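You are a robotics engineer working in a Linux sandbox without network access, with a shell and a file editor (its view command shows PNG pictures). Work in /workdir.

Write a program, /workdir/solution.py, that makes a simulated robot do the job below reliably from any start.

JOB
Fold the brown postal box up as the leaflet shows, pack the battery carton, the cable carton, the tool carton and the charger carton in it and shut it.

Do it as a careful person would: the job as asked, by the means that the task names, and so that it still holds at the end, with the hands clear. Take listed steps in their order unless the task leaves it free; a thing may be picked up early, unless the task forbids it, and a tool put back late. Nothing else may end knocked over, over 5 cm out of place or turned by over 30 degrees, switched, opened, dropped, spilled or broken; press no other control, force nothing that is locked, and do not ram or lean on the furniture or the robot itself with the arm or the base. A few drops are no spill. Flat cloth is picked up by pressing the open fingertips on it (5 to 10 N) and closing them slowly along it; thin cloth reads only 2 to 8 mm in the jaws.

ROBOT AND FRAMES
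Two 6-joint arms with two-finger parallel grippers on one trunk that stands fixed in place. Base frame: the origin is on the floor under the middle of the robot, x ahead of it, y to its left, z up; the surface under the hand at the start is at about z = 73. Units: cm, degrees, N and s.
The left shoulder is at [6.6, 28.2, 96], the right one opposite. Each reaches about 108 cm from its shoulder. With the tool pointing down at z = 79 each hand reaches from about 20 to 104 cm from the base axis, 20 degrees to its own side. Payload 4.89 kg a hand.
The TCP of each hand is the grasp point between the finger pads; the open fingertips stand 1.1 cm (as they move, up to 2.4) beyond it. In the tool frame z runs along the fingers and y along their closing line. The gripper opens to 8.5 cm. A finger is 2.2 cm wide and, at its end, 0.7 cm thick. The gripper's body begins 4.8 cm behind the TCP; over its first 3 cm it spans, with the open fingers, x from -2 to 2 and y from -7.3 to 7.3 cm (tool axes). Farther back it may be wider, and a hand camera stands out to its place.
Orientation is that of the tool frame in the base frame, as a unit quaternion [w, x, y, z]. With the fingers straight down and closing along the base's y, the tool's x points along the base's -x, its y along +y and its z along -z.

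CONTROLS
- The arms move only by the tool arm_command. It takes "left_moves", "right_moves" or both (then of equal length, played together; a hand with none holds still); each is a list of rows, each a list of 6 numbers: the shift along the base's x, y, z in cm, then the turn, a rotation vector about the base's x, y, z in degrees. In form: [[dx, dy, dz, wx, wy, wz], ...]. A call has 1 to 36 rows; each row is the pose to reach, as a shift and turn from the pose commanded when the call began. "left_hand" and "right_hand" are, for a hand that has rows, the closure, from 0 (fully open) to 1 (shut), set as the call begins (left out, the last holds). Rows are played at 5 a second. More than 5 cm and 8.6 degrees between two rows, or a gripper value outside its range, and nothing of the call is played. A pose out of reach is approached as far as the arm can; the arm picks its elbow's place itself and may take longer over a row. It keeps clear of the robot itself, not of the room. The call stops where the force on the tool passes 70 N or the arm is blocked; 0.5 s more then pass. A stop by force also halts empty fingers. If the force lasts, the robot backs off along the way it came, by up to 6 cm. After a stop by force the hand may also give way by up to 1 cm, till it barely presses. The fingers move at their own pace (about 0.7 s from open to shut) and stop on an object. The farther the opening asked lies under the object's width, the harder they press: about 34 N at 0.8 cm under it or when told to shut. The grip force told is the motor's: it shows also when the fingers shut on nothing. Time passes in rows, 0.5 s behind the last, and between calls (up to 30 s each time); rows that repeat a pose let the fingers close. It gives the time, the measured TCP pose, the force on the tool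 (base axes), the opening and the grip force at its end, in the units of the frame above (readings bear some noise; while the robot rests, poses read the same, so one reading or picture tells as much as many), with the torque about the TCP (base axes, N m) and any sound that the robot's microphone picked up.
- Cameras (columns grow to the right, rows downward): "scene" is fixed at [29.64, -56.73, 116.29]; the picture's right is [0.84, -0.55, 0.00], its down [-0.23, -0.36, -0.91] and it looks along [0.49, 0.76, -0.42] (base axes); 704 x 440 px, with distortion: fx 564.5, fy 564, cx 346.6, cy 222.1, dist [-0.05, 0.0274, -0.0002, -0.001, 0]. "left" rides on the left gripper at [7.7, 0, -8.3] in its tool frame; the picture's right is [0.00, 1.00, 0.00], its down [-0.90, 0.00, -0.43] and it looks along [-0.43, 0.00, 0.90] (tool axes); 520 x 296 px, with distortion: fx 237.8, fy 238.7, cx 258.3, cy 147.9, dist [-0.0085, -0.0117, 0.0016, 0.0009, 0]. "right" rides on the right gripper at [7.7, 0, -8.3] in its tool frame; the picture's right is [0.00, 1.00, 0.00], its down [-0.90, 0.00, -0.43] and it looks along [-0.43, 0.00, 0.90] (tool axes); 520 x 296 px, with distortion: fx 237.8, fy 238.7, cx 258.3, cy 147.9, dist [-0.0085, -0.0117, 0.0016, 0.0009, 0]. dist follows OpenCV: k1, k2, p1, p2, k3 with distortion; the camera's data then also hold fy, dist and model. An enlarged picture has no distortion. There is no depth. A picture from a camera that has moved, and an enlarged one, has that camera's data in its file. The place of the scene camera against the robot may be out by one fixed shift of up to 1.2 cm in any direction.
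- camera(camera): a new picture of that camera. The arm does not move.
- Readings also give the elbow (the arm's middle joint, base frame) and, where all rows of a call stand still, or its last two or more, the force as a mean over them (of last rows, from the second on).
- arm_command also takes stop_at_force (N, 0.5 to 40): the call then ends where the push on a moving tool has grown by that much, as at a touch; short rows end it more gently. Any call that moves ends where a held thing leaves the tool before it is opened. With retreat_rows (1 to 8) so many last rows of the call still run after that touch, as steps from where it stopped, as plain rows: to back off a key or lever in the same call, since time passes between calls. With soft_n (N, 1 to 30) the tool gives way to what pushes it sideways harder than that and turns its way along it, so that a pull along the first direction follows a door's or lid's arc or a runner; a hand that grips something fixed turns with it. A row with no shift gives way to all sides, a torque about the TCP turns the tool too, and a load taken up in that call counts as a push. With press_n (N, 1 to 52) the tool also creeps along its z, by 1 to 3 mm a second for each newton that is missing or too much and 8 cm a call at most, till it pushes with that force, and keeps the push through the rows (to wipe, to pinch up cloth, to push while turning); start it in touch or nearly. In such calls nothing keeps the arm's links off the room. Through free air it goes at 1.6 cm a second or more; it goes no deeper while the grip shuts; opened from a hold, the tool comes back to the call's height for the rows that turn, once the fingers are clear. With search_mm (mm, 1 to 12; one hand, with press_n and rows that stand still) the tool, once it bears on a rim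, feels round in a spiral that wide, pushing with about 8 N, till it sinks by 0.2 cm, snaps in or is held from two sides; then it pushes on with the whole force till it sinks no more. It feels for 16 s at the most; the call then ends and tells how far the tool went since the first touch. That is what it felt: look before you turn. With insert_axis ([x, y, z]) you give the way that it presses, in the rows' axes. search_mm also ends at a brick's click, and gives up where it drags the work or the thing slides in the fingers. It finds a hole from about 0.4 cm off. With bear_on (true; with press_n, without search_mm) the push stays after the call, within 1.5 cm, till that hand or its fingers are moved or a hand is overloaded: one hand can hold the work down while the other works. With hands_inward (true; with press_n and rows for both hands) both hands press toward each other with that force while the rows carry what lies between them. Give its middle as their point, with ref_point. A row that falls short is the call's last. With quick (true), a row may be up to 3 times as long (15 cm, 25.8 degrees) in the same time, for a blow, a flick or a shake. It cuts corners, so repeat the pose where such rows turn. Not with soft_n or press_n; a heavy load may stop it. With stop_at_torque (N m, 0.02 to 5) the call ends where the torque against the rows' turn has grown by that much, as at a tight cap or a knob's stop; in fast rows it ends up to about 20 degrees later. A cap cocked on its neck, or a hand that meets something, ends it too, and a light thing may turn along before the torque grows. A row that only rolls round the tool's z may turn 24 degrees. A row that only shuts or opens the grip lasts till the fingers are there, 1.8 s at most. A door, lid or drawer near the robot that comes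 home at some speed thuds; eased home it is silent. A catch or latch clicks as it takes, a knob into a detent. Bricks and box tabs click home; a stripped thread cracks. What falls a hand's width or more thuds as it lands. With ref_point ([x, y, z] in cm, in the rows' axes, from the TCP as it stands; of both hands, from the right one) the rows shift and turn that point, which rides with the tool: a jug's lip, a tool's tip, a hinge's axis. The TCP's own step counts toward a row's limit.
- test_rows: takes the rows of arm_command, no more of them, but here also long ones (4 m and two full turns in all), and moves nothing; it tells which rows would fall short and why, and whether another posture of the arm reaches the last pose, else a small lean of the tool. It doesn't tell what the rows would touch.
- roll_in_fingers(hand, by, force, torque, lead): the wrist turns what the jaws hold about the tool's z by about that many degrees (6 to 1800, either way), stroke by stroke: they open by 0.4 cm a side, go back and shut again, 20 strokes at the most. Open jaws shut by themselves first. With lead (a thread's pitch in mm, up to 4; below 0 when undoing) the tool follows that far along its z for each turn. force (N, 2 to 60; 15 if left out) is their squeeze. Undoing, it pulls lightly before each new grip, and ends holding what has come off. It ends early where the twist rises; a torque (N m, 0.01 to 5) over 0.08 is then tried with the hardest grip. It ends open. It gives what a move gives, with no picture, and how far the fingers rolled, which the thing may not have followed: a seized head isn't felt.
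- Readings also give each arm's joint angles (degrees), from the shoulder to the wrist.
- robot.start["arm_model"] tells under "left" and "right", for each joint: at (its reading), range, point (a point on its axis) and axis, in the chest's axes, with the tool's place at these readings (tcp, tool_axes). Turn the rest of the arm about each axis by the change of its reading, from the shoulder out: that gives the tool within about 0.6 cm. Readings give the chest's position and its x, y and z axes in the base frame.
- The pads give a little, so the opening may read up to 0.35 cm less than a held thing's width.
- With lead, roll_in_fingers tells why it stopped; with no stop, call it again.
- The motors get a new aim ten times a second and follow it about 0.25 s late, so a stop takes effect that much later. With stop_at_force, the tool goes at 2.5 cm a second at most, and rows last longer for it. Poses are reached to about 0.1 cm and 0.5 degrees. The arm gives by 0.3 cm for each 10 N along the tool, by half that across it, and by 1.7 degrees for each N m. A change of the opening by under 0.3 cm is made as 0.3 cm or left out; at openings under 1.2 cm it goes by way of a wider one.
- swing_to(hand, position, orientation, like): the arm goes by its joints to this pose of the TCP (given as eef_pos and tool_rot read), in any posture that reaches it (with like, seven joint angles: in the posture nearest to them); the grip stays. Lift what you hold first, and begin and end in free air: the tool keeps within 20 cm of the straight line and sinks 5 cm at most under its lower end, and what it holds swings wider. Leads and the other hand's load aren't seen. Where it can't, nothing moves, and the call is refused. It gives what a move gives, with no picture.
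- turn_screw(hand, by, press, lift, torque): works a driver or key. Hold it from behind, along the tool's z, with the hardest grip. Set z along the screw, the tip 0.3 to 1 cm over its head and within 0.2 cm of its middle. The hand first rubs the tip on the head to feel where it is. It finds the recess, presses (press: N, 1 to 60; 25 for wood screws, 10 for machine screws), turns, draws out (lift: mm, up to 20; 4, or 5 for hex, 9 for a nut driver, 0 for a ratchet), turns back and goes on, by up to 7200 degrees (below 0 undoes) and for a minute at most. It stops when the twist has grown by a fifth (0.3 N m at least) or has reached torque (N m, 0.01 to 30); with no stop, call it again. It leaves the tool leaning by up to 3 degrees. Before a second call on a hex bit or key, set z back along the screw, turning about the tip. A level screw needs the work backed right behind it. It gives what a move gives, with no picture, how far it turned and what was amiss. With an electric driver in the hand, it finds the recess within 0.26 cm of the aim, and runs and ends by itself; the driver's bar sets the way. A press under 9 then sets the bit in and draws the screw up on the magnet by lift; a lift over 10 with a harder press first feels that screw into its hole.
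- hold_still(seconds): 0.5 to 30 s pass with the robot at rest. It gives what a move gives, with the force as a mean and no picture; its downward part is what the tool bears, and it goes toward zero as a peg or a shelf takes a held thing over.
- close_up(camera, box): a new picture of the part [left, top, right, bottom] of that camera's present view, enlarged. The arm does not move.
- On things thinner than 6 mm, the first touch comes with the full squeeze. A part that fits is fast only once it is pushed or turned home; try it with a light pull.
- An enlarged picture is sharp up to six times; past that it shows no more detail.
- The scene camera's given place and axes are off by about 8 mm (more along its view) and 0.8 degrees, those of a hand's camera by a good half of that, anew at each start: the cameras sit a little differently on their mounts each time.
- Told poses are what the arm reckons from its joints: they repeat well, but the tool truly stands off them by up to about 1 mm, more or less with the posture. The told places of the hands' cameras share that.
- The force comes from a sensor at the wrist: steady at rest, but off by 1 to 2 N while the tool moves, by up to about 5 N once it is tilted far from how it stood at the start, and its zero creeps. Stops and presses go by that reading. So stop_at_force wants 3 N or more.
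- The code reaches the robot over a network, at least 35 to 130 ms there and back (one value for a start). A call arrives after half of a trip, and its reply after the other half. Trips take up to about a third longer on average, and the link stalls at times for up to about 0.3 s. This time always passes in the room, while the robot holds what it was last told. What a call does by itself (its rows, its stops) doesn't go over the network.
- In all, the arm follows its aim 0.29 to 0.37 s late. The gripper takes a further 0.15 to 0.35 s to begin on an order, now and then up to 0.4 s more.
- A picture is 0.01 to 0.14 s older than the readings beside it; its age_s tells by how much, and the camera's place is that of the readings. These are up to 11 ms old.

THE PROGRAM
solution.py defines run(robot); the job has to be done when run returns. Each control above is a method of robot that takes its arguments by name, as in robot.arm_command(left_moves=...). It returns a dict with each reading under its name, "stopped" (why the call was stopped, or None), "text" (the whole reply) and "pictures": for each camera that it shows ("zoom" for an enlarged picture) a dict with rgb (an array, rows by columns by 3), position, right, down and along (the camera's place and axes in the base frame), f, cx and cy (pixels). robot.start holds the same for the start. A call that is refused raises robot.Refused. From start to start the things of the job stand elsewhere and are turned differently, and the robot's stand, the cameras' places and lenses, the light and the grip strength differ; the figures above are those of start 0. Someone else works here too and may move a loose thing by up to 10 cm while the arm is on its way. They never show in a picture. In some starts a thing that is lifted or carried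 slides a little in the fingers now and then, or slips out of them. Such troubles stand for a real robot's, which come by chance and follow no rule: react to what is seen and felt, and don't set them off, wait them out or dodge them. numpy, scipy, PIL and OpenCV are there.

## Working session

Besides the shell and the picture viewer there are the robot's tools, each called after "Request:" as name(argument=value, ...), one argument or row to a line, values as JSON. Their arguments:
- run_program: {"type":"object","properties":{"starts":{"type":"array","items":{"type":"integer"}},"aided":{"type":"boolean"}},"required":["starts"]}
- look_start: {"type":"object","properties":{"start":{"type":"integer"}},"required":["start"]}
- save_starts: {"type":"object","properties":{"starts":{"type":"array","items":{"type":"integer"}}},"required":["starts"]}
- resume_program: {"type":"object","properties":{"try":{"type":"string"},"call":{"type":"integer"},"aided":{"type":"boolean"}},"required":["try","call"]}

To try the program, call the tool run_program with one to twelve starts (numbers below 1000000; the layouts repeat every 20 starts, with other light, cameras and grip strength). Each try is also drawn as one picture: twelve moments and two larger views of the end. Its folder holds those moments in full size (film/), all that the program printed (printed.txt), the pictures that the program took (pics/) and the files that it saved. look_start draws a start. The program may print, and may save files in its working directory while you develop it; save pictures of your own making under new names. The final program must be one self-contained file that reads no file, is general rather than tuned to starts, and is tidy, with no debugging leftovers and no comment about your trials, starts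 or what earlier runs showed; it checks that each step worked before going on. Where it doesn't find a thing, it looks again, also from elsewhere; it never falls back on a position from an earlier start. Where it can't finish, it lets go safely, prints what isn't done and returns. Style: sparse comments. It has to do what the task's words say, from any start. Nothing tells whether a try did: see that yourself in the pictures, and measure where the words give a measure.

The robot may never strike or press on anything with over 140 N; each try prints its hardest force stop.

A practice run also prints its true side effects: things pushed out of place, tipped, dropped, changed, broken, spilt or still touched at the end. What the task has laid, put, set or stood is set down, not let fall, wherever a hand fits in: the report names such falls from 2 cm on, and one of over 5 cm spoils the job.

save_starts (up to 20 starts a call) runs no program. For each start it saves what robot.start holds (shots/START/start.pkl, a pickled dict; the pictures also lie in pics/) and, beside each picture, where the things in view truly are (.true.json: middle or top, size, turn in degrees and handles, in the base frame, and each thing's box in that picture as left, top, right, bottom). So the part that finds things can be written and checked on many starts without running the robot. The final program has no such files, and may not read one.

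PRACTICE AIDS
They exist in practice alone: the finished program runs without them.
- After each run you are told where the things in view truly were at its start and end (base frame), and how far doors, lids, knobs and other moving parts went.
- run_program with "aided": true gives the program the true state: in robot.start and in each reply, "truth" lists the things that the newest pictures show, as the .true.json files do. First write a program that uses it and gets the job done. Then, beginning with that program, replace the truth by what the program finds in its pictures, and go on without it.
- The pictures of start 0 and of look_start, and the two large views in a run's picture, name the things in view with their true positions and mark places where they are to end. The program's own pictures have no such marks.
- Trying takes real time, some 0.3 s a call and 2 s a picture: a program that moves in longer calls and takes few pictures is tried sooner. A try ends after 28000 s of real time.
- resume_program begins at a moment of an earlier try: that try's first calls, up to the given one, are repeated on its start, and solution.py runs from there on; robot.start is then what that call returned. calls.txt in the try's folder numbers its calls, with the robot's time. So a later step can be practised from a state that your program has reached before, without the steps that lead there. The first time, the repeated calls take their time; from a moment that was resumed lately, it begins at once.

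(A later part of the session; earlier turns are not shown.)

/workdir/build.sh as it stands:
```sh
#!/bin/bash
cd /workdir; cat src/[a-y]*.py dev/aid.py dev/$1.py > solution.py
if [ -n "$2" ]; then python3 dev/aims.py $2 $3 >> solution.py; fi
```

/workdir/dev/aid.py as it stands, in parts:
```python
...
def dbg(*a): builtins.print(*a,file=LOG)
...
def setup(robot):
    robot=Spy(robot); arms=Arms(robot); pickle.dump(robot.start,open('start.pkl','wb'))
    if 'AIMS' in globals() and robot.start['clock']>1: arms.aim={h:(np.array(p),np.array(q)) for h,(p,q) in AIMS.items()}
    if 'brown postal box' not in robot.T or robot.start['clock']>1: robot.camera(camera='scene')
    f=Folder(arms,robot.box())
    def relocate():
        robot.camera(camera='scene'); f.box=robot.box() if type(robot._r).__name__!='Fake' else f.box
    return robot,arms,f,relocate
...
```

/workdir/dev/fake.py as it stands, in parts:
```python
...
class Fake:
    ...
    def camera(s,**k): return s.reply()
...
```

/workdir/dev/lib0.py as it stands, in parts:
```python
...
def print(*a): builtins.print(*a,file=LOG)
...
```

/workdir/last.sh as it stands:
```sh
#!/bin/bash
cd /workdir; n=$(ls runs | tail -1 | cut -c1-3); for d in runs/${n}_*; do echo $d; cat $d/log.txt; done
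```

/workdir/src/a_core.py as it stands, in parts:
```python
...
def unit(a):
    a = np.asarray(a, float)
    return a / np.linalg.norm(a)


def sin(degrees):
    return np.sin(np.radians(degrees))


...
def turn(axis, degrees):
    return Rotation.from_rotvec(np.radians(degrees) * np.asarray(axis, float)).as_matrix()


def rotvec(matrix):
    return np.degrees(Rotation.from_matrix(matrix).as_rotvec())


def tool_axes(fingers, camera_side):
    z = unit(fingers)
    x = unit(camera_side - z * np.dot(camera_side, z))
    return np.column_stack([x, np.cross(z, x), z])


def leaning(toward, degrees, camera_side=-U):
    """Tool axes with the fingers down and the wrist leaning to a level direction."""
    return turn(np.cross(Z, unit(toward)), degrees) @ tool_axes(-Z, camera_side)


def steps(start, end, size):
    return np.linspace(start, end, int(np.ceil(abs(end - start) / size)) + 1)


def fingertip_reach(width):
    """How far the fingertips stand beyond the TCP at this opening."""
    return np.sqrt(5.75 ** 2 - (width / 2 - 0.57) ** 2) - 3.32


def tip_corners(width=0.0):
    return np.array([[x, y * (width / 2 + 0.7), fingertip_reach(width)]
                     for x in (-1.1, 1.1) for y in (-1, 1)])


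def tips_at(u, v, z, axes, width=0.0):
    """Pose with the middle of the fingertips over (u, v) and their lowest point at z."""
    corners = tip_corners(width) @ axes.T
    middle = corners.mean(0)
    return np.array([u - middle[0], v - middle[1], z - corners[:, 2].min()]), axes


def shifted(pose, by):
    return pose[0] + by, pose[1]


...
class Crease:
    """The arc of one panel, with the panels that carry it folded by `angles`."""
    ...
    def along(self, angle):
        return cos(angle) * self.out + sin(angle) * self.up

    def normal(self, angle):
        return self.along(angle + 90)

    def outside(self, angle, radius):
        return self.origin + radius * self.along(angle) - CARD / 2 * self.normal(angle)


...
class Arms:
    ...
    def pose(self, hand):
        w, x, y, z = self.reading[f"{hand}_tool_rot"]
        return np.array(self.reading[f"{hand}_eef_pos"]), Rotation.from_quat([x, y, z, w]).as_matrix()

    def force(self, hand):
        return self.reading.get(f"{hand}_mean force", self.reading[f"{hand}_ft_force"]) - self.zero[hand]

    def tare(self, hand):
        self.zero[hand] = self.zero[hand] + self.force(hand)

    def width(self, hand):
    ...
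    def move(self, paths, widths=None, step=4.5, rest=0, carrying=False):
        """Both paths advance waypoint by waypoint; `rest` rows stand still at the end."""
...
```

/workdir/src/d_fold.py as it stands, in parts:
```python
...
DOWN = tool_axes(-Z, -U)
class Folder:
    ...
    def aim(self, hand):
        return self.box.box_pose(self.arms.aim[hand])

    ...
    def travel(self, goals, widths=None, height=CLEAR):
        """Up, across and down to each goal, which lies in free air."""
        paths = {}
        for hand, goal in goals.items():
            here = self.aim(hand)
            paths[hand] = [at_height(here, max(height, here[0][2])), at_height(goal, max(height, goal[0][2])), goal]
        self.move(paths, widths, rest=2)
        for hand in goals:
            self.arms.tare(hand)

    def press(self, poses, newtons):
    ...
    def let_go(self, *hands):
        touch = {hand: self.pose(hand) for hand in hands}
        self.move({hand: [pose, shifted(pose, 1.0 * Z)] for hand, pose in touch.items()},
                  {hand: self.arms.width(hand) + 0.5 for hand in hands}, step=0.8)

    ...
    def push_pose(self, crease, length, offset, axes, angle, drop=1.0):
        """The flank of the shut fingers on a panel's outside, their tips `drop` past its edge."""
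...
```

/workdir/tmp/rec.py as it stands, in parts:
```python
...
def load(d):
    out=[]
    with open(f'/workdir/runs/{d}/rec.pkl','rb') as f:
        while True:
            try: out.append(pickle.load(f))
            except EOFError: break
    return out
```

Request:
resume_program(
  try="019_start5",
  call=99,
  aided=true,
)

```text
start 5: the program ran to its end; ended at 397 s after 75 calls; force stops 0; side effects: kit box lid is still touched; picture: runs/024_start5/film.png
truly, at the start (base frame, cm): brown postal box middle [52.5, -5.9, 73.1], turned 14.0 degrees; battery carton middle [46.2, 33.7, 73.8], turned -73.0 degrees; brown postal box inside top [52.4, -5.8, 73.3], turned 14.0 degrees; cable carton middle [61.8, 33.8, 74.0], turned -98.0 degrees; tool carton middle [44.3, -39.8, 73.9], turned 53.0 degrees; charger carton middle [66.3, -28.3, 74.2], turned -122.0 degrees; brown postal box inner wall middle [56.3, -21.6, 73.1], turned to 0.0 degrees (shut 90.0, open 0.0); brown postal box wall top middle [55.7, -19.0, 73.1], turned to -0.0 degrees (shut 90.0, open 0.0); brown postal box front wall middle [55.0, -16.2, 73.1], turned to -0.0 degrees (shut 90.0, open 0.0); brown postal box right lid wing middle [57.2, 16.9, 73.1], turned to 0.0 degrees (shut 90.0, open 0.0); brown postal box right front ear middle [65.8, -13.7, 73.1], turned to -0.0 degrees (shut 90.0, open 0.0); brown postal box left front ear middle [44.3, -19.0, 73.1], turned to -0.0 degrees (shut 90.0, open 0.0); brown postal box lid flap middle [45.2, 23.6, 73.1], turned to 0.0 degrees (shut 90.0, open 0.0); brown postal box right back ear middle [60.7, 7.0, 73.1], turned to 0.0 degrees (shut 90.0, open 0.0); brown postal box lid middle [47.5, 14.2, 73.1],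 turned to 0.0 degrees (shut 90.0, open 0.0); postal box leaflet middle [78.4, 1.0, 86.3], turned -90.0 degrees
truly, at the end (base frame, cm): brown postal box middle [50.8, -6.2, 73.2], turned 7.0 degrees; battery carton middle [46.2, 33.7, 73.8], turned -73.0 degrees; brown postal box inside top [50.7, -6.0, 73.3], turned 7.0 degrees; cable carton middle [61.8, 33.8, 74.0], turned -98.0 degrees; tool carton middle [54.1, -8.5, 74.2], turned 97.0 degrees; charger carton middle [54.9, -2.8, 74.5], turned -83.0 degrees; brown postal box lid middle [48.1, 14.4, 73.1], turned to 0.1 degrees (shut 90.0, open 0.0); brown postal box lid flap middle [46.8, 24.0, 73.2], turned to 0.4 degrees (shut 90.0, open 0.0); brown postal box right lid wing middle [57.3, 15.9, 74.6], turned to 50.8 degrees (shut 90.0, open 0.0); brown postal box back wall middle [49.4, 4.4, 73.1], turned to -0.1 degrees (shut 90.0, open 0.0); brown postal box left lid wing middle [38.7, 13.5, 74.6], turned to 49.5 degrees (shut 90.0, open 0.0); brown postal box left back ear middle [43.9, 0.8, 75.6], turned to 90.2 degrees (shut 90.0, open 0.0); brown postal box right side middle [59.4, -5.0, 75.6], turned to 89.1 degrees (shut 90.0, open 0.0); brown postal box left side middle [42.2, -7.3, 75.6], turned to 89.1 degrees (shut 90.0, open 0.0); brown postal box inner wall middle [51.7, -13.6, 75.7], turned to 91.0 degrees (shut 90.0, open 0.0); brown postal box wall top middle [51.8, -13.9, 78.1], turned to 88.2 degrees (shut 90.0, open 0.0)
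truly, parts that move: brown postal box inner wall turns from 90 (shut) to 0 (open) degrees: 0 at the start, 0 to 101.7 on the way, 91 at the end; brown postal box wall top turns from 90 (shut) to 0 (open) degrees: -0 at the start, -0 to 88.2 on the way, 88.2 at the end; brown postal box front wall turns from 90 (shut) to 0 (open) degrees: -0 at the start, -0 to 90.3 on the way, 89.4 at the end; brown postal box right lid wing turns from 90 (shut) to 0 (open) degrees: 0 at the start, 0 to 100 on the way, 50.8 at the end; brown postal box right front ear turns from 90 (shut) to 0 (open) degrees: -0 at the start, -0 to 90.4 on the way, 89.6 at the end; brown postal box left front ear turns from 90 (shut) to 0 (open) degrees: -0 at the start, -0 to 90.4 on the way, 89.6 at the end; brown postal box lid flap turns from 90 (shut) to 0 (open) degrees: 0 at the start, 0 to 0.4 on the way, 0.4 at the end; brown postal box right back ear turns from 90 (shut) to 0 (open) degrees: 0 at the start, 0 to 89.1 on the way, 89 at the end
```

```bash
cd /workdir && ./last.sh
```

```text
runs/024_start5
#7 t=260 battery weight [-0.7  -0.07  0.  ]: [51.0 -6.1 6] Ls=89 Rs=89 LFe=90 RFe=90 LBe=90 RBe=89 F=89 T=88 I=91 L(0 -0 -0|3.8) R(0 -0 0|0.6)
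#9 t=265 down: [51.0 -6.1 6]  L(-0 -0 0|3.8) R(0 -0 0|0.6)
#10 t=267 open: [51.0 -6.1 6]  L(0 0 0|5.3) R(-0 -0 0|0.6)
#11 t=268 out: [51.0 -6.1 6]  L(-0 0 -0|5.3) R(0 0 0|0.6)
[-0.77 40.09  0.8 ] -73.0
#17 t=276 cable weight [-0.75 -0.13  0.05]: [51.0 -6.1 6]  L(-0 -0 0|3.2) R(0 -0 0|0.6)
#19 t=282 down: [51.0 -6.1 6]  L(-0 -0 0|3.2) R(-0 -0 -0|0.6)
#20 t=283 open: [51.0 -6.1 6]  L(-0 -0 0|4.7) R(0 -0 -0|0.6)
#21 t=285 out: [51.0 -6.1 6]  L(-0 -1 0|4.7) R(0 -0 -0|0.6)
[14.74 38.63  1.  ] -98.0
#27 t=294 tool weight [-0.65  0.33 -0.47]: [51.0 -6.1 6]  L(-0 -0 0|4.7) R(-0 -1 -0|3.4)
#29 t=299 down: [51.0 -6.1 6]  L(-0 -0 -0|4.7) R(0 0 0|3.4)
#30 t=300 open: [51.0 -6.1 6]  L(-0 -0 -0|4.7) R(0 -0 1|3.9)
#31 t=302 out: [51.0 -6.1 6]  L(-0 -0 -0|4.7) R(0 -1 -0|3.9)
[ 3.05 -2.71  1.2 ] 96.0
#37 t=310 charger weight [-0.43  0.09 -1.24]: [51.0 -6.1 6]  L(-0 -0 0|4.7) R(0 -0 -1|4.4)
#39 t=315 down: [51.0 -6.1 6]  L(-0 -0 -0|4.7) R(0 -0 -0|4.4)
#40 t=316 open: [51.0 -6.1 6]  L(0 -0 0|4.7) R(-1 -0 1|4.8)
#41 t=318 out: [51.0 -6.1 6]  L(0 -0 -0|4.7) R(-0 -0 -0|4.8)
[4.61 2.75 1.5 ] -84.0
#46 t=326 hold: [51.0 -6.1 6]  L(3 -1 47|3.8) R(0 -0 0|4.8)
#48 t=332 edge: [51.0 -6.1 6]  L(9 -4 44|3.9) R(-12 -1 4|0.0)
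#49 t=334 edge: [51.0 -6.1 6]  L(8 -2 46|3.8) R(-17 -4 6|0.0)
#50 t=337 pried 0.76: [51.0 -6.1 6] Lw=49 L(8 -2 46|3.8) R(-11 -1 5|0.0)
#51 t=340 rest True: [51.0 -6.1 6] Lw=22 L(-3 -1 49|3.7) R(1 -0 1|0.0)
#52 t=343 bent 102 dwell 2 off [-0.1  -0.07  0.07]: [51.0 -6.1 6] Lw=98 L(-3 -1 48|3.7) R(-5 -1 0|0.0)
#53 t=345 rest: [51.0 -6.1 6] Lw=59 L(-3 -1 48|3.7) R(0 -1 -0|0.0)
#55 t=350 edge: [51.0 -6.1 6] Lw=50 Rw=1 L(-9 -1 50|3.8) R(17 5 1|0.0)
#56 t=352 pried 0.53: [51.0 -6.1 6] Rw=18 L(-8 -1 49|3.7) R(0 -0 0|0.0)
#57 t=354 rest False: [51.0 -6.1 6]  L(-1 -1 48|3.7) R(-1 0 0|0.0)
#58 t=358 bent 102 dwell 2 off [ 0.15 -0.11  0.1 ]: [51.0 -6.1 6] Rw=100 L(-1 -1 48|3.7) R(5 -0 2|0.0)
#59 t=360 rest: [51.0 -6.1 6] Rw=62 L(-1 -1 48|3.7) R(0 -0 1|0.0)
#65 t=372 hold: [50.8 -6.2 7] Rw=51 L(-0 0 1|4.1) R(0 -2 44|3.8)
#67 t=376 edge: [50.8 -6.2 7]  L(-0 0 0|0.0) R(2 -11 45|3.8)
#68 t=377 edge: [50.8 -6.2 7]  L(-0 -0 0|0.0) R(2 -12 45|3.8)
#69 t=379 edge: [50.8 -6.2 7]  L(-0 0 0|0.0) R(2 -11 45|3.8)
#71 t=382 pried 2.71: [50.8 -6.2 7]  L(0 1 -0|0.0) R(2 -11 45|3.8)
#72 t=385 rest False: [50.8 -6.2 7]  L(0 -0 0|0.0) R(0 -3 45|3.8)
#74 t=395 bent 162 dwell 25 off [ 0.24 -0.04  1.56]: [50.8 -6.2 7]  L(0 1 1|0.0) R(2 -0 44|3.8)
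#75 t=397 rest: [50.8 -6.2 7]  L(0 1 1|0.0) R(2 -1 43|3.8)
```

```bash
cd /workdir && cat tmp/rec.py; grep -h '^AIMS' runs/018_start5/solution.py runs/019_start5/solution.py runs/024_start5/solution.py | cut -c1-120; python3 - <<'E'
import sys; sys.path.insert(0,'tmp')
from rec import *
np.set_printoptions(precision=2,suppress=True)
for d,k in (('019_start5',9),('024_start5',6)):
  for n,name,kw,r in load(d)[:k]:
    if name=='arm_command': print(n,r['left_eef_pos'],r['left_ft_force'],np.array(kw.get('left_moves',[[0]])[-1]),r['stopped'])
E
```

```text
import pickle,numpy as np
np.set_printoptions(precision=2,suppress=True,linewidth=200)
def load(d):
    out=[]
    with open(f'/workdir/runs/{d}/rec.pkl','rb') as f:
        while True:
            try: out.append(pickle.load(f))
            except EOFError: break
    return out
AIMS={'left': ([50.125735804521796, -3.448024508713157, 72.58491402821056], [[-0.08979761807564551, 0.9952349921677138, 
AIMS={'left': ([50.125735804521796, -3.448024508713157, 72.58491402821056], [[-0.08979761807564551, 0.9952349921677138, 
AIMS={'left': ([50.125735804521796, -3.448024508713157, 72.58491402821056], [[-0.08979761807564551, 0.9952349921677138, 
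2 [50.6, -3.45, 75.72] [-0.9, 3.8, 38.7] [0] None
3 [50.6, -3.45, 75.72] [-0.4, 4.0, 38.2] [0] None
4 [50.59, -3.45, 75.72] [-0.4, 4.0, 38.3] [0] None
5 [50.59, -3.46, 75.72] [-0.8, 3.4, 38.2] [0] None
6 [50.59, -3.46, 75.72] [-1.0, 3.7, 38.7] [0] None
7 [50.85, -3.5, 78.17] [0.6, 1.8, 0.2] [ 0.46 -0.01  4.14 -1.1  -1.17  0.27] None
8 [49.94, 7.04, 86.12] [0.4, 1.0, 0.5] [-0.89 10.52  7.91  0.69  0.49 -0.19] None
9 [48.7, 20.11, 78.1] [0.8, 1.9, 0.5] [-1.29 13.06 -8.01 -4.98 -0.49  0.  ] None
2 [50.84, -3.48, 78.24] [0.5, 1.4, 0.0] [ 0.46  0.01  4.14 -1.18 -1.26  0.29] None
4 [47.44, 33.97, 80.14] [0.2, -0.3, 0.6] [-3.43 37.43  1.96 18.97 29.56 98.55] None
5 [47.41, 33.97, 77.16] [0.2, -0.3, 0.9] [ 0.  0. -3.  0.  0.  0.] None
6 [47.4, 33.97, 77.16] [0.0, -0.2, 0.6] [0. 0. 0. 0. 0. 0.] None
```

```bash
cd /workdir && python3 - <<'E'
import re
s=open('src/d_fold.py').read()
s=s.replace("""        self.move(paths, widths, rest=2)
        for hand in goals:
            self.arms.tare(hand)
""","""        self.move(paths, widths, rest=2)
        for hand in goals:
            self.arms.settle(hand)
""")
open('src/d_fold.py','w').write(s)
s=open('src/a_core.py').read()
s=s.replace("""    def tare(self, hand):
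        self.zero[hand] = self.zero[hand] + self.force(hand)
""","""    def settle(self, hand):
        \"\"\"In free air: makes up for a pose that is off its aim and zeroes the force.\"\"\"
        goal, here = self.aim[hand], self.pose(hand)
        if np.linalg.norm(goal[0] - here[0]) > 0.2 or np.linalg.norm(rotvec(goal[1] @ here[1].T)) > 1.2:
            dbg('resync', hand, goal[0] - here[0], rotvec(goal[1] @ here[1].T))
            self.aim[hand] = here
            self.move({hand: [goal]}, rest=2)
        self.zero[hand] = self.zero[hand] + self.force(hand)
""")
open('src/a_core.py','w').write(s)
E
./build.sh t11 019_start5 99
```

```text
(no output)
```

Request:
resume_program(
  try="019_start5",
  call=99,
  aided=true,
)

```text
start 5: the program ran to its end; ended at 393 s after 72 calls; force stops 0; side effects: kit box lid is still touched; picture: runs/025_start5/film.png
truly, at the start (base frame, cm): brown postal box middle [52.5, -5.9, 73.1], turned 14.0 degrees; battery carton middle [46.2, 33.7, 73.8], turned -73.0 degrees; brown postal box inside top [52.4, -5.8, 73.3], turned 14.0 degrees; cable carton middle [61.8, 33.8, 74.0], turned -98.0 degrees; tool carton middle [44.3, -39.8, 73.9], turned 53.0 degrees; charger carton middle [66.3, -28.3, 74.2], turned -122.0 degrees; brown postal box inner wall middle [56.3, -21.6, 73.1], turned to 0.0 degrees (shut 90.0, open 0.0); brown postal box wall top middle [55.7, -19.0, 73.1], turned to -0.0 degrees (shut 90.0, open 0.0); brown postal box front wall middle [55.0, -16.2, 73.1], turned to -0.0 degrees (shut 90.0, open 0.0); brown postal box right lid wing middle [57.2, 16.9, 73.1], turned to 0.0 degrees (shut 90.0, open 0.0); brown postal box right front ear middle [65.8, -13.7, 73.1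], turned to -0.0 degrees (shut 90.0, open 0.0); brown postal box left front ear middle [44.3, -19.0, 73.1], turned to -0.0 degrees (shut 90.0, open 0.0); brown postal box lid flap middle [45.2, 23.6, 73.1], turned to 0.0 degrees (shut 90.0, open 0.0); brown postal box right back ear middle [60.7, 7.0, 73.1], turned to 0.0 degrees (shut 90.0, open 0.0); brown postal box lid middle [47.5, 14.2, 73.1], turned to 0.0 degrees (shut 90.0, open 0.0); postal box leaflet middle [78.4, 1.0, 86.3], turned -90.0 degrees
truly, at the end (base frame, cm): brown postal box middle [50.8, -6.1, 73.1], turned 7.0 degrees; battery carton middle [47.7, -3.3, 74.1], turned -83.0 degrees; brown postal box inside top [50.8, -5.9, 73.3], turned 7.0 degrees; cable carton middle [47.5, -9.3, 74.3], turned -173.0 degrees; tool carton middle [54.2, -8.4, 74.2], turned 97.0 degrees; charger carton middle [55.0, -2.8, 74.5], turned -83.0 degrees; brown postal box lid middle [48.3, 14.5, 73.1], turned to 0.1 degrees (shut 90.0, open 0.0); brown postal box lid flap middle [47.4, 22.0, 75.1], turned to 93.6 degrees (shut 90.0, open 0.0); brown postal box right lid wing middle [57.6, 16.0, 74.6], turned to 50.5 degrees (shut 90.0, open 0.0); brown postal box back wall middle [49.5, 4.5, 73.1], turned to -0.1 degrees (shut 90.0, open 0.0); brown postal box left lid wing middle [38.9, 13.7, 74.6], turned to 49.5 degrees (shut 90.0, open 0.0); brown postal box left back ear middle [44.0, 1.0, 75.6], turned to 90.2 degrees (shut 90.0, open 0.0); brown postal box right side middle [59.4, -5.0, 75.6], turned to 89.1 degrees (shut 90.0, open 0.0); brown postal box left side middle [42.2, -7.1, 75.6], turned to 89.1 degrees (shut 90.0, open 0.0); brown postal box inner wall middle [51.7, -13.5, 75.7], turned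 to 91.0 degrees (shut 90.0, open 0.0); brown postal box wall top middle [51.8, -13.9, 78.1], turned to 88.2 degrees (shut 90.0, open 0.0)
truly, parts that move: brown postal box inner wall turns from 90 (shut) to 0 (open) degrees: 0 at the start, 0 to 91 on the way, 91 at the end; brown postal box wall top turns from 90 (shut) to 0 (open) degrees: -0 at the start, -0 to 88.2 on the way, 88.2 at the end; brown postal box front wall turns from 90 (shut) to 0 (open) degrees: -0 at the start, -0 to 89.4 on the way, 89.4 at the end; brown postal box right lid wing turns from 90 (shut) to 0 (open) degrees: 0 at the start, 0 to 99.6 on the way, 50.5 at the end; brown postal box right front ear turns from 90 (shut) to 0 (open) degrees: -0 at the start, -0 to 89.6 on the way, 89.6 at the end; brown postal box left front ear turns from 90 (shut) to 0 (open) degrees: -0 at the start, -0 to 89.6 on the way, 89.6 at the end; brown postal box lid flap turns from 90 (shut) to 0 (open) degrees: 0 at the start, 0 to 159.2 on the way, 93.6 at the end; brown postal box right back ear turns from 90 (shut) to 0 (open) degrees: 0 at the start, 0 to 89.1 on the way, 89 at the end
```

```bash
cd /workdir && ./last.sh
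```

```text
runs/025_start5
resync left [-0.29 -0.02 -1.47] [-0.84  0.22  0.32]
#8 t=261 battery weight [-0.42 -0.13 -0.82]: [51.0 -6.1 6] Ls=89 Rs=89 LFe=90 RFe=90 LBe=90 RBe=89 F=89 T=88 I=91 L(0 -0 -1|4.8) R(-0 0 -0|0.6)
#10 t=266 down: [51.0 -6.1 6]  L(0 -0 0|4.8) R(0 -0 0|0.6)
#11 t=268 open: [51.0 -6.1 6]  L(0 -0 0|5.2) R(-0 -0 -0|0.6)
#12 t=269 out: [51.0 -6.1 6]  L(0 -0 0|5.2) R(0 0 0|0.6)
[-2.68  3.19  1.1 ] -84.0
#18 t=278 cable weight [-0.64  0.16 -0.49]: [51.0 -6.1 6]  L(-0 0 -1|4.2) R(-0 -0 0|0.6)
#20 t=283 down: [51.0 -6.1 6]  L(-0 -1 1|4.2) R(-0 -1 0|0.6)
#21 t=285 open: [51.0 -6.1 6]  L(-0 -0 0|4.6) R(0 -0 0|0.6)
#22 t=287 out: [51.0 -6.1 6]  L(0 -0 0|4.6) R(0 0 0|0.6)
[-3.69 -2.84  1.3 ] -174.0
#28 t=295 tool weight [-0.74  0.47 -0.43]: [51.0 -6.1 6]  L(-0 0 0|4.6) R(0 -0 -0|3.4)
#30 t=300 down: [51.0 -6.1 6]  L(0 0 0|4.6) R(-0 -0 1|3.4)
#31 t=302 open: [51.0 -6.1 6]  L(-0 0 0|4.6) R(-0 -0 1|3.9)
#32 t=303 out: [51.0 -6.1 6]  L(0 -0 0|4.6) R(-0 -1 -0|3.9)
[ 3.05 -2.71  1.2 ] 96.0
#38 t=312 charger weight [-0.26  0.32 -0.98]: [51.0 -6.1 6]  L(1 -0 0|4.6) R(0 0 -1|4.4)
#40 t=317 down: [51.0 -6.1 6]  L(0 0 0|4.6) R(0 -0 0|4.4)
#41 t=318 open: [51.0 -6.1 6]  L(-0 -0 0|4.6) R(-0 -0 1|4.8)
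#42 t=320 out: [51.0 -6.1 6]  L(-0 -0 0|4.6) R(0 -0 -0|4.8)
[4.52 2.76 1.5 ] -84.0
#46 t=327 hold: [51.0 -6.1 6]  L(3 -1 47|3.8) R(-0 -0 -0|4.8)
#48 t=332 edge: [51.0 -6.1 6]  L(10 -1 44|3.8) R(-12 -2 4|0.0)
#49 t=334 edge: [51.0 -6.1 6]  L(9 -1 44|3.8) R(-17 -4 6|0.0)
#50 t=336 pried 0.80: [51.0 -6.1 6] Lw=48 L(9 -1 43|3.8) R(-11 -4 5|0.0)
#51 t=339 rest True: [51.0 -6.1 6] Lw=21 L(0 -1 48|3.7) R(0 0 1|0.0)
#52 t=343 bent 102 dwell 2 off [-0.08 -0.08  0.04]: [51.0 -6.1 6] Lw=98 L(0 -2 47|3.7) R(-4 -1 1|0.0)
#53 t=344 rest: [51.0 -6.1 6] Lw=59 L(0 -1 48|3.7) R(0 -0 -0|0.0)
#55 t=349 edge: [51.0 -6.1 6] Lw=50 Rw=1 L(-6 -1 50|3.7) R(16 5 1|0.0)
#56 t=352 pried 0.53: [51.0 -6.1 6] Rw=49 L(-5 -1 49|3.7) R(9 0 3|0.0)
#57 t=354 rest True: [51.0 -6.1 6] Rw=21 L(0 0 47|3.7) R(0 -0 1|0.0)
#58 t=358 bent 102 dwell 2 off [ 0.17 -0.05  0.07]: [51.0 -6.1 6] Rw=100 L(-1 0 47|3.7) R(4 1 2|0.0)
#59 t=359 rest: [51.0 -6.1 6] Rw=61 L(-1 1 47|3.7) R(0 0 0|0.0)
#65 t=371 hold: [50.8 -6.1 7] Rw=51 L(-0 -0 0|4.2) R(1 -2 42|3.7)
#67 t=375 edge: [50.8 -6.1 7] Rw=50 L(-1 19 1|0.0) R(-0 -14 46|3.7)
#68 t=378 pried 0.56: [50.8 -6.1 7] Fl=54 L(-1 10 7|0.0) R(0 -12 45|3.8)
#69 t=380 rest True: [50.8 -6.1 7] Fl=25 L(0 -0 0|0.0) R(1 -2 43|3.7)
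#71 t=391 bent 162 dwell 25 off [-0.07 -0.04  0.13]: [50.8 -6.1 7] Fl=159 L(-0 1 3|0.0) R(1 -2 42|3.7)
#72 t=393 rest: [50.8 -6.1 7] Fl=94 L(0 1 0|0.0) R(0 -3 43|3.7)
```

```bash
cd /workdir; cat dev/fake.py; python3 - <<'E'
import pickle,numpy as np
s=pickle.load(open('shots/5/start.pkl','rb'))
for h in ('left','right'): print(h,s['arm_model'][h])
E
```

```text
"""kinematic dry run: clearance between hands/arms, table and leaflet; joint ranges"""
import sys,pickle,json,numpy as np,importlib.util,os
from scipy.spatial.transform import Rotation as Rot
from scipy.spatial import cKDTree
def boxpts(c,h,R=np.eye(3),s=.6):
    g=[np.linspace(-a,a,max(2,int(2*a/s)+2)) for a in h]
    P=np.stack(np.meshgrid(*g),-1).reshape(-1,3); P=P[(np.abs(np.abs(P)-h)<1e-6).any(1)]
    return P@R.T+c
def link(a,b,hx,r):
    a=np.array([0,*a]);b=np.array([0,*b]);d=b-a;L=np.linalg.norm(d);d/=L
    return boxpts((a+b)/2,np.array([hx,r,L/2+r*.8]),np.column_stack([[1,0,0],np.cross(d,[1,0,0]),d]))
_c={}
def hand(w):
    w=round(w,1)
    if w in _c: return _c[w]
    tip=np.sqrt(5.75**2-(w/2-.57)**2)-3.32; yf=w/2+.75; zf=tip-4.45
    th=np.arctan2(yf-1.32,zf+7.75)-np.arctan2(3.7,4.4)
    dy,dz=3.15*np.cos(th)-.41*np.sin(th),-3.15*np.sin(th)-.41*np.cos(th)
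    H=[boxpts([0,w/2+.35,tip-1.875],np.array([1.1,.35,1.875])),link((w/2+.95,tip-.9),(w/2+2.6,tip-5.1),.9,.35),link((w/2+2.55,tip-5.1),(3.06+dy,-8.35+dz),1.35,.55),link((yf,zf),(1.32,-7.75),1.95,.6)]
    H=np.vstack(H); H=np.vstack([H,H*[1,-1,1]])
    a=np.linspace(0,6.28,40)
    cyl=np.array([[r*np.cos(t),r*np.sin(t),z] for z,r in [(z,3.3) for z in np.arange(-6.3,-9,-.7)]+[(z,4.1) for z in np.arange(-9,-30.5,-.7)] for t in a])
    _c[w]=np.vstack([H,cyl,boxpts([8.1,0,-10],np.array([2.1,2.2,1.8])),boxpts([5,0,-11.5],np.array([1.5,1,.8])),boxpts([-4.5,0,-10.3],np.array([1.1,1.7,2.4]))]); return _c[w]
def fk(m,q):
    R=np.eye(3);t=np.zeros(3);pts=[];axs=[]
    for p,a,d in zip(m['point'],m['axis'],np.array(q)-m['at']):
        p=np.array(p);a=np.array(a); pts.append(R@p+t); axs.append(R@a)
        Q=Rot.from_rotvec(np.radians(d)*a).as_matrix(); t=t+R@(p-Q@p); R=R@Q
    o=np.array([0,0,96.])
    return R@m['tcp']+t+o,R@np.array(m['tool_axes']).T,np.array(pts)+o,np.array(axs)
def ik(m,q,p,R):
    q=np.array(q,float)
    for i in range(20):
        t,Q,pts,axs=fk(m,q); e=np.r_[p-t,30*Rot.from_matrix(R@Q.T).as_rotvec()]
        if np.linalg.norm(e)<.02: break
        J=np.vstack([np.cross(axs,t-pts).T,30*axs.T]); q+=np.degrees(np.linalg.solve(J.T@J+.5*np.eye(7),J.T@e))
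    return q,np.linalg.norm(e),pts
class Fake:
    class Refused(Exception): pass
    def __init__(s,n,leaf=None):
        s.start=pickle.load(open(f'/workdir/shots/{n}/start.pkl','rb')); T={}
        for c in ('scene','left','right'):
            for t in json.load(open(f'/workdir/shots/{n}/pics/000_{c}.true.json'))['things']: T[t['name']]=t
        s.start['truth']=list(T.values()); s.m=s.start['arm_model']; s.q={h:s.m[h]['at'] for h in s.m}
        s.p={h:(np.array(s.start[h+'_eef_pos']),np.diag([-1.,1,-1])) for h in s.m}; s.w={h:8.52 for h in s.m}; s.t=0; s.n=0
        s.leaf=T['postal box leaflet']['centre'][0]-9.65 if 'postal box leaflet' in T else T['brown postal box']['centre'][0]+18; s.lines=[]
    def reply(s):
        r=dict(s.start); r['clock']=s.t; r['text']=''
        for h in s.m:
            x,y,z,w=Rot.from_matrix(s.p[h][1]).as_quat(); r[h+'_eef_pos']=list(s.p[h][0]); r[h+'_tool_rot']=[w,x,y,z]; r[h+'_grip_width']=s.w[h]; r[h+'_joint angles']=list(s.q[h])
        return r
    def camera(s,**k): return s.reply()
    close_up=hold_still=camera
    def arm_command(s,**k):
        s.n+=1; p0=dict(s.p); N=max(len(k.get(h+'_moves',[])) for h in s.m); assert N<=36
        for h in s.m:
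            if h+'_hand' in k: s.w[h]=8.52*(1-k[h+'_hand'])
        hh=lf=aa=99; bad=set()
        for i in range(N):
            C={};A={}
            for h in s.m:
                if h+'_moves' in k:
                    r=np.array(k[h+'_moves'][i]); new=(p0[h][0]+r[:3],Rot.from_rotvec(np.radians(r[3:])).as_matrix()@p0[h][1])
                    assert np.linalg.norm(new[0]-s.p[h][0])<=5 and np.degrees(Rot.from_matrix(new[1]@s.p[h][1].T).magnitude())<=8.6
                    s.p[h]=new
                s.q[h],e,pts=ik(s.m[h],s.q[h],*s.p[h]); rg=np.array(s.m[h]['range'])
                if e>.1: bad.add(h+' reach')
                for j in (0,1,3,4,5,6):
                    if not rg[j,0]+5<=s.q[h][j]<=rg[j,1]-5: bad.add(f'{h} j{j}')
                C[h]=hand(s.w[h])@s.p[h][1].T+s.p[h][0]
                w3=s.p[h][0]-24.2*s.p[h][1][:,2]
                A[h]=np.vstack([np.linspace(a,b,8) for a,b in ((pts[3],pts[4]),(pts[4],pts[5]),(pts[5],w3))])
                X=C[h][C[h][:,2]<100]
                if len(X): lf=min(lf,((s.leaf+(X[:,2]-73)*.55-X[:,0])*.87).min())
            hh=min(hh,cKDTree(C['left']).query(C['right'][::2],distance_upper_bound=9)[0].min())
            aa=min(aa,cKDTree(A['left']).query(A['right'])[0].min()-10)
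        s.t+=N*.2+.7
        if hh<3 or lf<2 or aa<3 or bad: print(f'call {s.n} t={s.t:.0f} hands {hh:.1f} arms {aa:.1f} leaflet {lf:.1f}',*bad)
        return s.reply()
if __name__=='__main__':
    os.chdir('/workdir/tmp')
    sp=importlib.util.spec_from_file_location('sol','/workdir/solution.py'); m=importlib.util.module_from_spec(sp); sp.loader.exec_module(m)
    m.Folder.press=lambda s,p,n:s.move({h:[q] for h,q in p.items()}); m.GIVE=0.002
    r=Fake(int(sys.argv[1])); m.run(r); print('calls',r.n,'time',r.t)
left {'at': [4.35, 12.17, 0.0, 91.22, 103.4, 90.0, 4.36], 'range': [[-170.0, 170.0], [-95.0, 112.0], [0.0, 0.0], [2.0, 164.0], [-66.0, 273.0], [-170.0, 170.0], [-175.0, 175.0]], 'point': [[6.0, 42.0, 0.0], [4.95, 28.24, 0.0], [4.95, 28.24, 0.0], [14.88, 40.62, 41.54], [52.91, 37.73, 32.46], [51.94, 25.07, 32.46], [61.92, 24.31, 22.46]], 'axis': [[0.0, 0.0, -1.0], [0.0758, 0.9971, 0.0], [0.0, 0.0, 0.0], [0.0758, 0.9971, 0.0], [-0.0758, -0.9971, 0.0], [0.9971, -0.0758, 0.0], [0.0, 0.0, 1.0]], 'slides': [False, False, False, False, False, False, False], 'tcp': [61.92, 24.31, 8.26], 'tool_axes': [[-1.0, -0.0002, 0.0], [-0.0002, 1.0, 0.0], [0.0, 0.0, -1.0]]}
right {'at': [5.63, 10.63, 0.0, 94.0, 104.64, 89.99, 5.67], 'range': [[-170.0, 170.0], [-95.0, 112.0], [0.0, 0.0], [2.0, 164.0], [-66.0, 273.0], [-170.0, 170.0], [-175.0, 175.0]], 'point': [[6.0, -42.0, 0.0], [4.65, -28.27, 0.0], [4.65, -28.27, 0.0], [13.73, -40.53, 41.77], [51.48, -36.81, 31.87], [50.23, -24.18, 31.87], [60.19, -23.19, 21.88]], 'axis': [[0.0, 0.0, 1.0], [-0.0981, 0.9952, 0.0], [0.0, 0.0, 0.0], [-0.0981, 0.9952, 0.0], [0.0981, -0.9952, 0.0], [-0.9952, -0.0981, -0.0002], [0.0002, 0.0001, -1.0]], 'slides': [False, False, False, False, False, False, False], 'tcp': [60.19, -23.19, 7.67], 'tool_axes':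 [[-1.0, 0.0007, -0.0002], [0.0007, 1.0, 0.0001], [0.0002, 0.0001, -1.0]]}
```

```bash
cd /workdir && cat > dev/t12.py <<'E'
def straddle(s, opening, squeeze, out, rear, width=4.5):
    """lid opening in degrees; squeeze = u of outer fingertip"""
    c=Crease('lid',{'back wall':90}); n=-c.normal(30)
    m=unit([s*np.tan(np.radians(out)),np.tan(np.radians(rear)),1]); flat=-n+m*(n@m)
    k=sin(35)/np.linalg.norm(flat); e2=unit(np.cross(m,flat)); e2*=np.sign(e2[0]*s)
    ab=k*unit(flat)+np.sqrt(1-k*k)*e2
    x=np.cross(ab,m); x*=-np.sign(x[0]); A=tool_axes(-m,x)
    tip=-m*fingertip_reach(width)
    ca=np.array([tip-ab*width/2+e*1.1*x for e in (-1,1)]); cb=ca+ab*width
    l=c.along(30)
    p=c.outside(30,11.3)-l*(cb.mean(0)@l)-n*(ca@n).min()+s*U*(squeeze-(s*cb[:,0]).min())
    if opening==60 and squeeze<9: dbg(s,'A',(ca+p-c.origin)@np.c_[U,l,-n],'B',(cb+p-c.origin)@np.c_[U,l,-n],x)
    R=turn(U,60-opening)
    return c.origin+R@(p-c.origin),R@A
def raise_lid(robot,arms,f,relocate):
    h,g=f.rear,f.front
    f.let_go(g)
    grip=tips_at(-8.67,-3,2.8,leaning(-V,20,-V))
    f.travel({g:grip},{g:2.2},10); f.move({g:[grip]},{g:0},rest=1); f.log('side held')
    c=Crease('back wall'); p=tips_at(0,28.3,2.0,DOWN)
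    f.travel({h:p},{h:3.0}); f.move({h:[p]},{h:0},rest=1); f.log('flap held')
    at=lambda a:(c.origin+turn(U,a)@(p[0]-c.origin),turn(U,a)@p[1])
    f.move({h:[at(a) for a in steps(0,40,5)]},rest=5); f.log('lifted')
    f.move({h:[at(a) for a in steps(40,18,5)]}); f.move({h:[at(18)]},{h:3}); f.move({h:[shifted(at(18),-3.5*at(18)[1][:,2])]}); f.log('rest')
    lean=leaning(V,20,V); L=20.3
    arc=[f.push_pose(c,L,0*U,lean,a,2.0) for a in steps(11,97,7)]
    f.travel({h:shifted(arc[0],2*V)},{h:0})
    f.move({h:arc},step=2.5,rest=20); f.log('back up')
    f.move({h:arc[:4:-1]+[shifted(arc[5],3*V)]}); f.log('rest')
    f.move({g:[grip]},{g:2.2}); f.move({g:[shifted(grip,-5*grip[1][:,2])]}); f.log('free')
def main(robot):
    robot,arms,f,relocate=setup(robot); h,g=f.rear,f.front
    raise_lid(robot,arms,f,relocate); relocate()
    def both(o,q,by=0*U): return {h:shifted(straddle(-1,o,q,30,20),by),g:shifted(straddle(1,o,q,15,0),by)}
    def go(L,**k): f.move({x:[p[x] for p in L] for x in (h,g)},**k)
    f.travel(both(60,11.2,19*V-1.5*Z),{h:4.5,g:4.5},26); f.log('behind')
    go([both(60,11.2,12*V+.5*Z),both(60,11.2,6*V+Z),both(60,11.2)],step=1.2); f.log('swept')
    go([both(60,9.2)],step=.4); f.log('half')
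    go([both(60,7.95)],step=.4); f.log('squeezed')
    for o in (50,40,30,22): go([both(o+4,7.95),both(o,7.95)],step=.8); f.log(f'open {o}')
    go([both(22,9.4)],step=.4); f.log('wings free')
    p=f.aim(g); f.move({g:[shifted(p,-5*p[1][:,2])]}); f.log('one hand')
E
./build.sh t12 && python3 dev/fake.py 5; cat tmp/log.txt
```

```text
calls 24 time 55.0
#3 t=7 side held: [52.5 -5.9 14]  L(0 0 0|8.5) R(0 0 0|0.0) #1  #2  #3 
#5 t=11 flap held: [52.5 -5.9 14]  L(0 0 0|0.0) R(0 0 0|0.0) #4  #5 
#6 t=14 lifted: [52.5 -5.9 14]  L(0 0 0|0.0) R(0 0 0|0.0) #6 
#9 t=18 rest: [52.5 -5.9 14]  L(0 0 0|3.0) R(0 0 0|0.0) #7  #8  #9 
#11 t=30 back up: [52.5 -5.9 14]  L(0 0 0|0.0) R(0 0 0|0.0) #10  #11 
#12 t=32 rest: [52.5 -5.9 14]  L(0 0 0|0.0) R(0 0 0|0.0) #12 
#14 t=34 free: [52.5 -5.9 14]  L(0 0 0|0.0) R(0 0 0|2.2) #13  #14 
#16 t=38 behind: [52.5 -5.9 14]  L(0 0 0|4.5) R(0 0 0|4.5) #16 
#17 t=43 swept: [52.5 -5.9 14]  L(0 0 0|4.5) R(0 0 0|4.5) #17 
#18 t=45 half: [52.5 -5.9 14]  L(0 0 0|4.5) R(0 0 0|4.5) #18 
-1 A [[-4.26 12.24 -0.15]
 [-4.97 10.43 -1.18]] B [[-7.95 12.21  2.43]
 [-8.65 10.39  1.4 ]] [-0.32  0.82 -0.48]
1 A [[ 5.42 10.35 -1.61]
 [ 4.28 11.54 -0.15]] B [[ 9.09 10.7   0.98]
 [ 7.95 11.9   2.43]] [-0.52 -0.84  0.14]
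#19 t=46 squeezed: [52.5 -5.9 14]  L(0 0 0|4.5) R(0 0 0|4.5) #19 
#20 t=48 open 50: [52.5 -5.9 14]  L(0 0 0|4.5) R(0 0 0|4.5) #20 
#21 t=49 open 40: [52.5 -5.9 14]  L(0 0 0|4.5) R(0 0 0|4.5) #21 
#22 t=51 open 30: [52.5 -5.9 14]  L(0 0 0|4.5) R(0 0 0|4.5) #22 
#23 t=52 open 22: [52.5 -5.9 14]  L(0 0 0|4.5) R(0 0 0|4.5) #23 
#24 t=54 wings free: [52.5 -5.9 14]  L(0 0 0|4.5) R(0 0 0|4.5) #24 
#25 t=55 one hand: [52.5 -5.9 14]  L(0 0 0|4.5) R(0 0 0|4.5) #25 
```

```bash
cd /workdir && cat >> dev/t12.py <<'E'
    A=leaning(-V,40)
    def tuck(o,back=0):
        cs=tip_corners()@A.T; e=cs[cs[:,1].argmax()]*[0,1,1]
        return Crease('flap',{'back wall':90,'lid':90-o}).outside(103,1.9)-e-back*V,A
    f.travel({g:tuck(22,2)},{g:0},15); f.log('at flap')
    f.move({g:[tuck(22)]},step=.4); f.log('tucked')
    for o in (17,12.5): f.move({g:[tuck(o)],h:[straddle(-1,o,9.4,30,20)]},step=.4); f.log(f'open {o}')
    f.move({g:[shifted(tuck(12.5,2),2*Z)]}); f.log('tuck free')
    for o in (6,0,-2): f.move({h:[straddle(-1,o,9.4,30,20)]},step=.4); f.log(f'open {o}')
    f.move({h:[f.aim(h)]},rest=25); f.log('dwell')
    p=f.aim(h); f.move({h:[shifted(p,2*Z)]},step=.4); f.log('up'); f.move({h:[shifted(p,12*Z-3*U)],g:[shifted(f.aim(g),8*Z-5*V)]}); f.log('free')
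    robot.hold_still(seconds=15); f.log('later'); robot.camera(camera=g); robot.camera(camera=h)
E
./build.sh t12 && python3 dev/fake.py 5; tail -3 tmp/log.txt; ./build.sh t12 025_start5 171
```

```text
call 26 t=60 hands 1.8 arms 6.2 leaflet 13.3
call 27 t=62 hands 0.9 arms 4.9 leaflet 12.9
call 28 t=63 hands 0.4 arms 3.8 leaflet 12.4
call 29 t=64 hands 1.9 arms 5.3 leaflet 12.9
call 30 t=65 hands 1.9 arms 4.8 leaflet 12.9
call 31 t=67 hands 2.4 arms 4.8 leaflet 12.9
call 32 t=68 hands 2.5 arms 5.4 leaflet 12.9
call 33 t=74 hands 2.6 arms 5.5 leaflet 12.9
call 34 t=76 hands 1.9 arms 4.4 leaflet 12.9
calls 35 time 76.89999999999999
#35 t=76 up: [52.5 -5.9 14]  L(0 0 0|4.5) R(0 0 0|0.0) #35 
#36 t=77 free: [52.5 -5.9 14]  L(0 0 0|4.5) R(0 0 0|0.0) #36 
#37 t=77 later: [52.5 -5.9 14]  L(0 0 0|4.5) R(0 0 0|0.0)
```

```bash
cd /workdir && python3 - <<'E'
s=open('dev/t12.py').read()
s=s.replace("""    return c.origin+R@(p-c.origin),R@A
""","""    Q=turn(U,min(60-opening,25)); a=ca[(ca@n).argmin()]
    return c.origin+R@(p+a-c.origin)-Q@a,Q@A
""").replace("-e-back*V,A","-e-back*V+2*U,A")
open('dev/t12.py','w').write(s)
E
./build.sh t12 && python3 dev/fake.py 5; ./build.sh t12 025_start5 171
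```

```text
calls 35 time 77.1
```

Request:
resume_program(
  try="025_start5",
  call=171,
  aided=true,
)

```text
start 5: the program ran to its end; ended at 492 s after 41 calls; force stops 0; side effects: kit battery was dropped, not set down; picture: runs/026_start5/film.png
truly, at the start (base frame, cm): brown postal box middle [52.5, -5.9, 73.1], turned 14.0 degrees; battery carton middle [46.2, 33.7, 73.8], turned -73.0 degrees; brown postal box inside top [52.4, -5.8, 73.3], turned 14.0 degrees; cable carton middle [61.8, 33.8, 74.0], turned -98.0 degrees; tool carton middle [44.3, -39.8, 73.9], turned 53.0 degrees; charger carton middle [66.3, -28.3, 74.2], turned -122.0 degrees; brown postal box inner wall middle [56.3, -21.6, 73.1], turned to 0.0 degrees (shut 90.0, open 0.0); brown postal box wall top middle [55.7, -19.0, 73.1], turned to -0.0 degrees (shut 90.0, open 0.0); brown postal box front wall middle [55.0, -16.2, 73.1], turned to -0.0 degrees (shut 90.0, open 0.0); brown postal box right lid wing middle [57.2, 16.9, 73.1], turned to 0.0 degrees (shut 90.0, open 0.0); brown postal box right front ear middle [65.8, -13.7, 73.1], turned to -0.0 degrees (shut 90.0, open 0.0); brown postal box left front ear middle [44.3, -19.0, 73.1], turned to -0.0 degrees (shut 90.0, open 0.0); brown postal box lid flap middle [45.2, 23.6, 73.1], turned to 0.0 degrees (shut 90.0, open 0.0); brown postal box right back ear middle [60.7, 7.0, 73.1], turned to 0.0 degrees (shut 90.0, open 0.0); brown postal box lid middle [47.5, 14.2, 73.1], turned to 0.0 degrees (shut 90.0, open 0.0); postal box leaflet middle [78.4, 1.0, 86.3], turned -90.0 degrees
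truly, at the end (base frame, cm): brown postal box middle [50.9, -6.6, 73.1], turned 6.0 degrees; battery carton middle [46.4, 28.9, 73.8], turned -68.0 degrees; brown postal box inside top [50.9, -6.5, 73.3], turned 6.0 degrees; cable carton middle [61.8, 33.8, 74.0], turned -98.0 degrees; tool carton middle [54.2, -8.9, 74.2], turned 95.0 degrees; charger carton middle [55.2, -3.4, 74.5], turned -85.0 degrees; brown postal box wall top middle [51.7, -14.5, 78.1], turned to 88.2 degrees (shut 90.0, open 0.0); brown postal box left side middle [42.3, -7.5, 75.6], turned to 89.6 degrees (shut 90.0, open 0.0); brown postal box front wall middle [51.7, -14.8, 75.6], turned to 89.4 degrees (shut 90.0, open 0.0); brown postal box inner wall middle [51.6, -14.1, 75.7], turned to 90.9 degrees (shut 90.0, open 0.0); brown postal box left back ear middle [44.2, 0.5, 75.6], turned to 90.2 degrees (shut 90.0, open 0.0); brown postal box right side middle [59.5, -5.8, 75.6], turned to 89.1 degrees (shut 90.0, open 0.0); brown postal box back wall middle [49.8, 3.9, 73.1], turned to 0.0 degrees (shut 90.0, open 0.0); brown postal box right back ear middle [56.0, 1.8, 75.6], turned to 89.0 degrees (shut 90.0, open 0.0); brown postal box left lid wing middle [38.7, 13.3, 73.2], turned to 0.3 degrees (shut 90.0, open 0.0); brown postal box lid middle [48.8, 14.0, 73.1], turned to -0.0 degrees (shut 90.0, open 0.0)
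truly, parts that move: brown postal box inner wall turns from 90 (shut) to 0 (open) degrees: 0 at the start, 0 to 90.9 on the way, 90.9 at the end; brown postal box wall top turns from 90 (shut) to 0 (open) degrees: -0 at the start, -0 to 88.2 on the way, 88.2 at the end; brown postal box front wall turns from 90 (shut) to 0 (open) degrees: -0 at the start, -0 to 89.4 on the way, 89.4 at the end; brown postal box right lid wing turns from 90 (shut) to 0 (open) degrees: 0 at the start, -0.1 to 0.3 on the way, 0.3 at the end; brown postal box right front ear turns from 90 (shut) to 0 (open) degrees: -0 at the start, -0 to 89.6 on the way, 89.6 at the end; brown postal box left front ear turns from 90 (shut) to 0 (open) degrees: -0 at the start, -0 to 89.6 on the way, 89.6 at the end; brown postal box lid flap turns from 90 (shut) to 0 (open) degrees: 0 at the start, -0.5 to 0.1 on the way, 0.1 at the end; brown postal box right back ear turns from 90 (shut) to 0 (open) degrees: 0 at the start, 0 to 89.1 on the way, 89 at the end
```

```bash
cd /workdir && ./last.sh
```

```text
runs/026_start5
#4 t=397 side held: [50.9 -6.6 6] Ls=89 Rs=89 LFe=90 RFe=90 LBe=90 RBe=89 F=89 T=88 I=91 L(0 1 1|0.0) R(1 -0 1|0.3)
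resync left [  1.13 -23.51  -1.51] [-0.46 -0.02 -7.22]
#7 t=405 flap held: [50.9 -6.6 6] Ls=90 L(-0 -0 0|0.0) R(1 -0 1|0.3)
#8 t=409 lifted: [50.9 -6.6 6]  L(-1 -3 -3|0.0) R(1 -0 0|0.3)
#11 t=413 rest: [50.9 -6.6 6]  L(-0 -1 -1|3.0) R(1 -0 0|0.3)
#13 t=426 back up: [50.9 -6.6 6]  L(0 2 0|0.0) R(0 -0 0|0.3)
#14 t=429 rest: [50.9 -6.6 6]  L(0 1 0|0.0) R(1 0 0|0.3)
#16 t=431 free: [50.9 -6.6 6]  L(0 1 0|0.0) R(1 -0 -1|2.2)
#18 t=436 behind: [50.9 -6.6 6]  L(-0 2 0|4.5) R(0 -0 1|4.5)
#19 t=440 swept: [50.9 -6.6 6]  L(0 2 -0|4.5) R(0 0 0|4.5)
#20 t=443 half: [50.9 -6.6 6]  L(0 2 0|4.5) R(1 -0 0|4.5)
-1 A [[-4.26 12.24 -0.15]
 [-4.97 10.43 -1.18]] B [[-7.95 12.21  2.43]
 [-8.65 10.39  1.4 ]] [-0.32  0.82 -0.48]
1 A [[ 5.42 10.35 -1.61]
 [ 4.28 11.54 -0.15]] B [[ 9.09 10.7   0.98]
 [ 7.95 11.9   2.43]] [-0.52 -0.84  0.14]
#21 t=445 squeezed: [50.9 -6.6 6]  L(0 2 -0|4.5) R(1 0 0|4.5)
#22 t=446 open 50: [50.9 -6.6 6]  L(0 2 -0|4.5) R(0 -0 0|4.5)
#23 t=448 open 40: [50.9 -6.6 6]  L(0 1 -0|4.5) R(1 -0 1|4.5)
#24 t=449 open 30: [50.9 -6.6 6]  L(-1 1 -0|4.5) R(1 0 1|4.5)
#25 t=451 open 22: [50.9 -6.6 6]  L(0 1 -1|4.5) R(0 0 1|4.5)
#26 t=452 wings free: [50.9 -6.6 6]  L(0 1 -0|4.5) R(0 -1 1|4.5)
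#27 t=454 one hand: [50.9 -6.6 6]  L(0 1 -0|4.5) R(1 -0 1|4.5)
#28 t=458 at flap: [50.9 -6.6 6]  L(-0 1 -0|4.5) R(1 -0 1|0.0)
#29 t=459 tucked: [50.9 -6.6 6]  L(-0 1 -1|4.5) R(1 -1 1|0.0)
#30 t=461 open 17: [50.9 -6.6 6]  L(-1 0 -1|4.5) R(1 -0 1|0.0)
#31 t=462 open 12.5: [50.9 -6.6 6]  L(-0 1 -0|4.5) R(1 -1 1|0.0)
#32 t=463 tuck free: [50.9 -6.6 6]  L(-0 1 0|4.5) R(1 -0 0|0.0)
#33 t=465 open 6: [50.9 -6.6 6]  L(-0 1 -0|4.5) R(0 -0 -0|0.0)
#34 t=466 open 0: [50.9 -6.6 6]  L(-0 1 -0|4.5) R(1 0 0|0.0)
#35 t=467 open -2: [50.9 -6.6 6]  L(0 1 0|4.5) R(1 0 -0|0.0)
#36 t=473 dwell: [50.9 -6.6 6]  L(-0 0 -0|4.5) R(1 0 -0|0.0)
#37 t=475 up: [50.9 -6.6 6]  L(-0 0 -1|4.5) R(1 0 0|0.0)
#38 t=476 free: [50.9 -6.6 6]  L(-0 0 -1|4.5) R(1 0 -0|0.0)
#39 t=492 later: [50.9 -6.6 6]  L(-0 0 -1|4.5) R(1 -0 -1|0.0)
```

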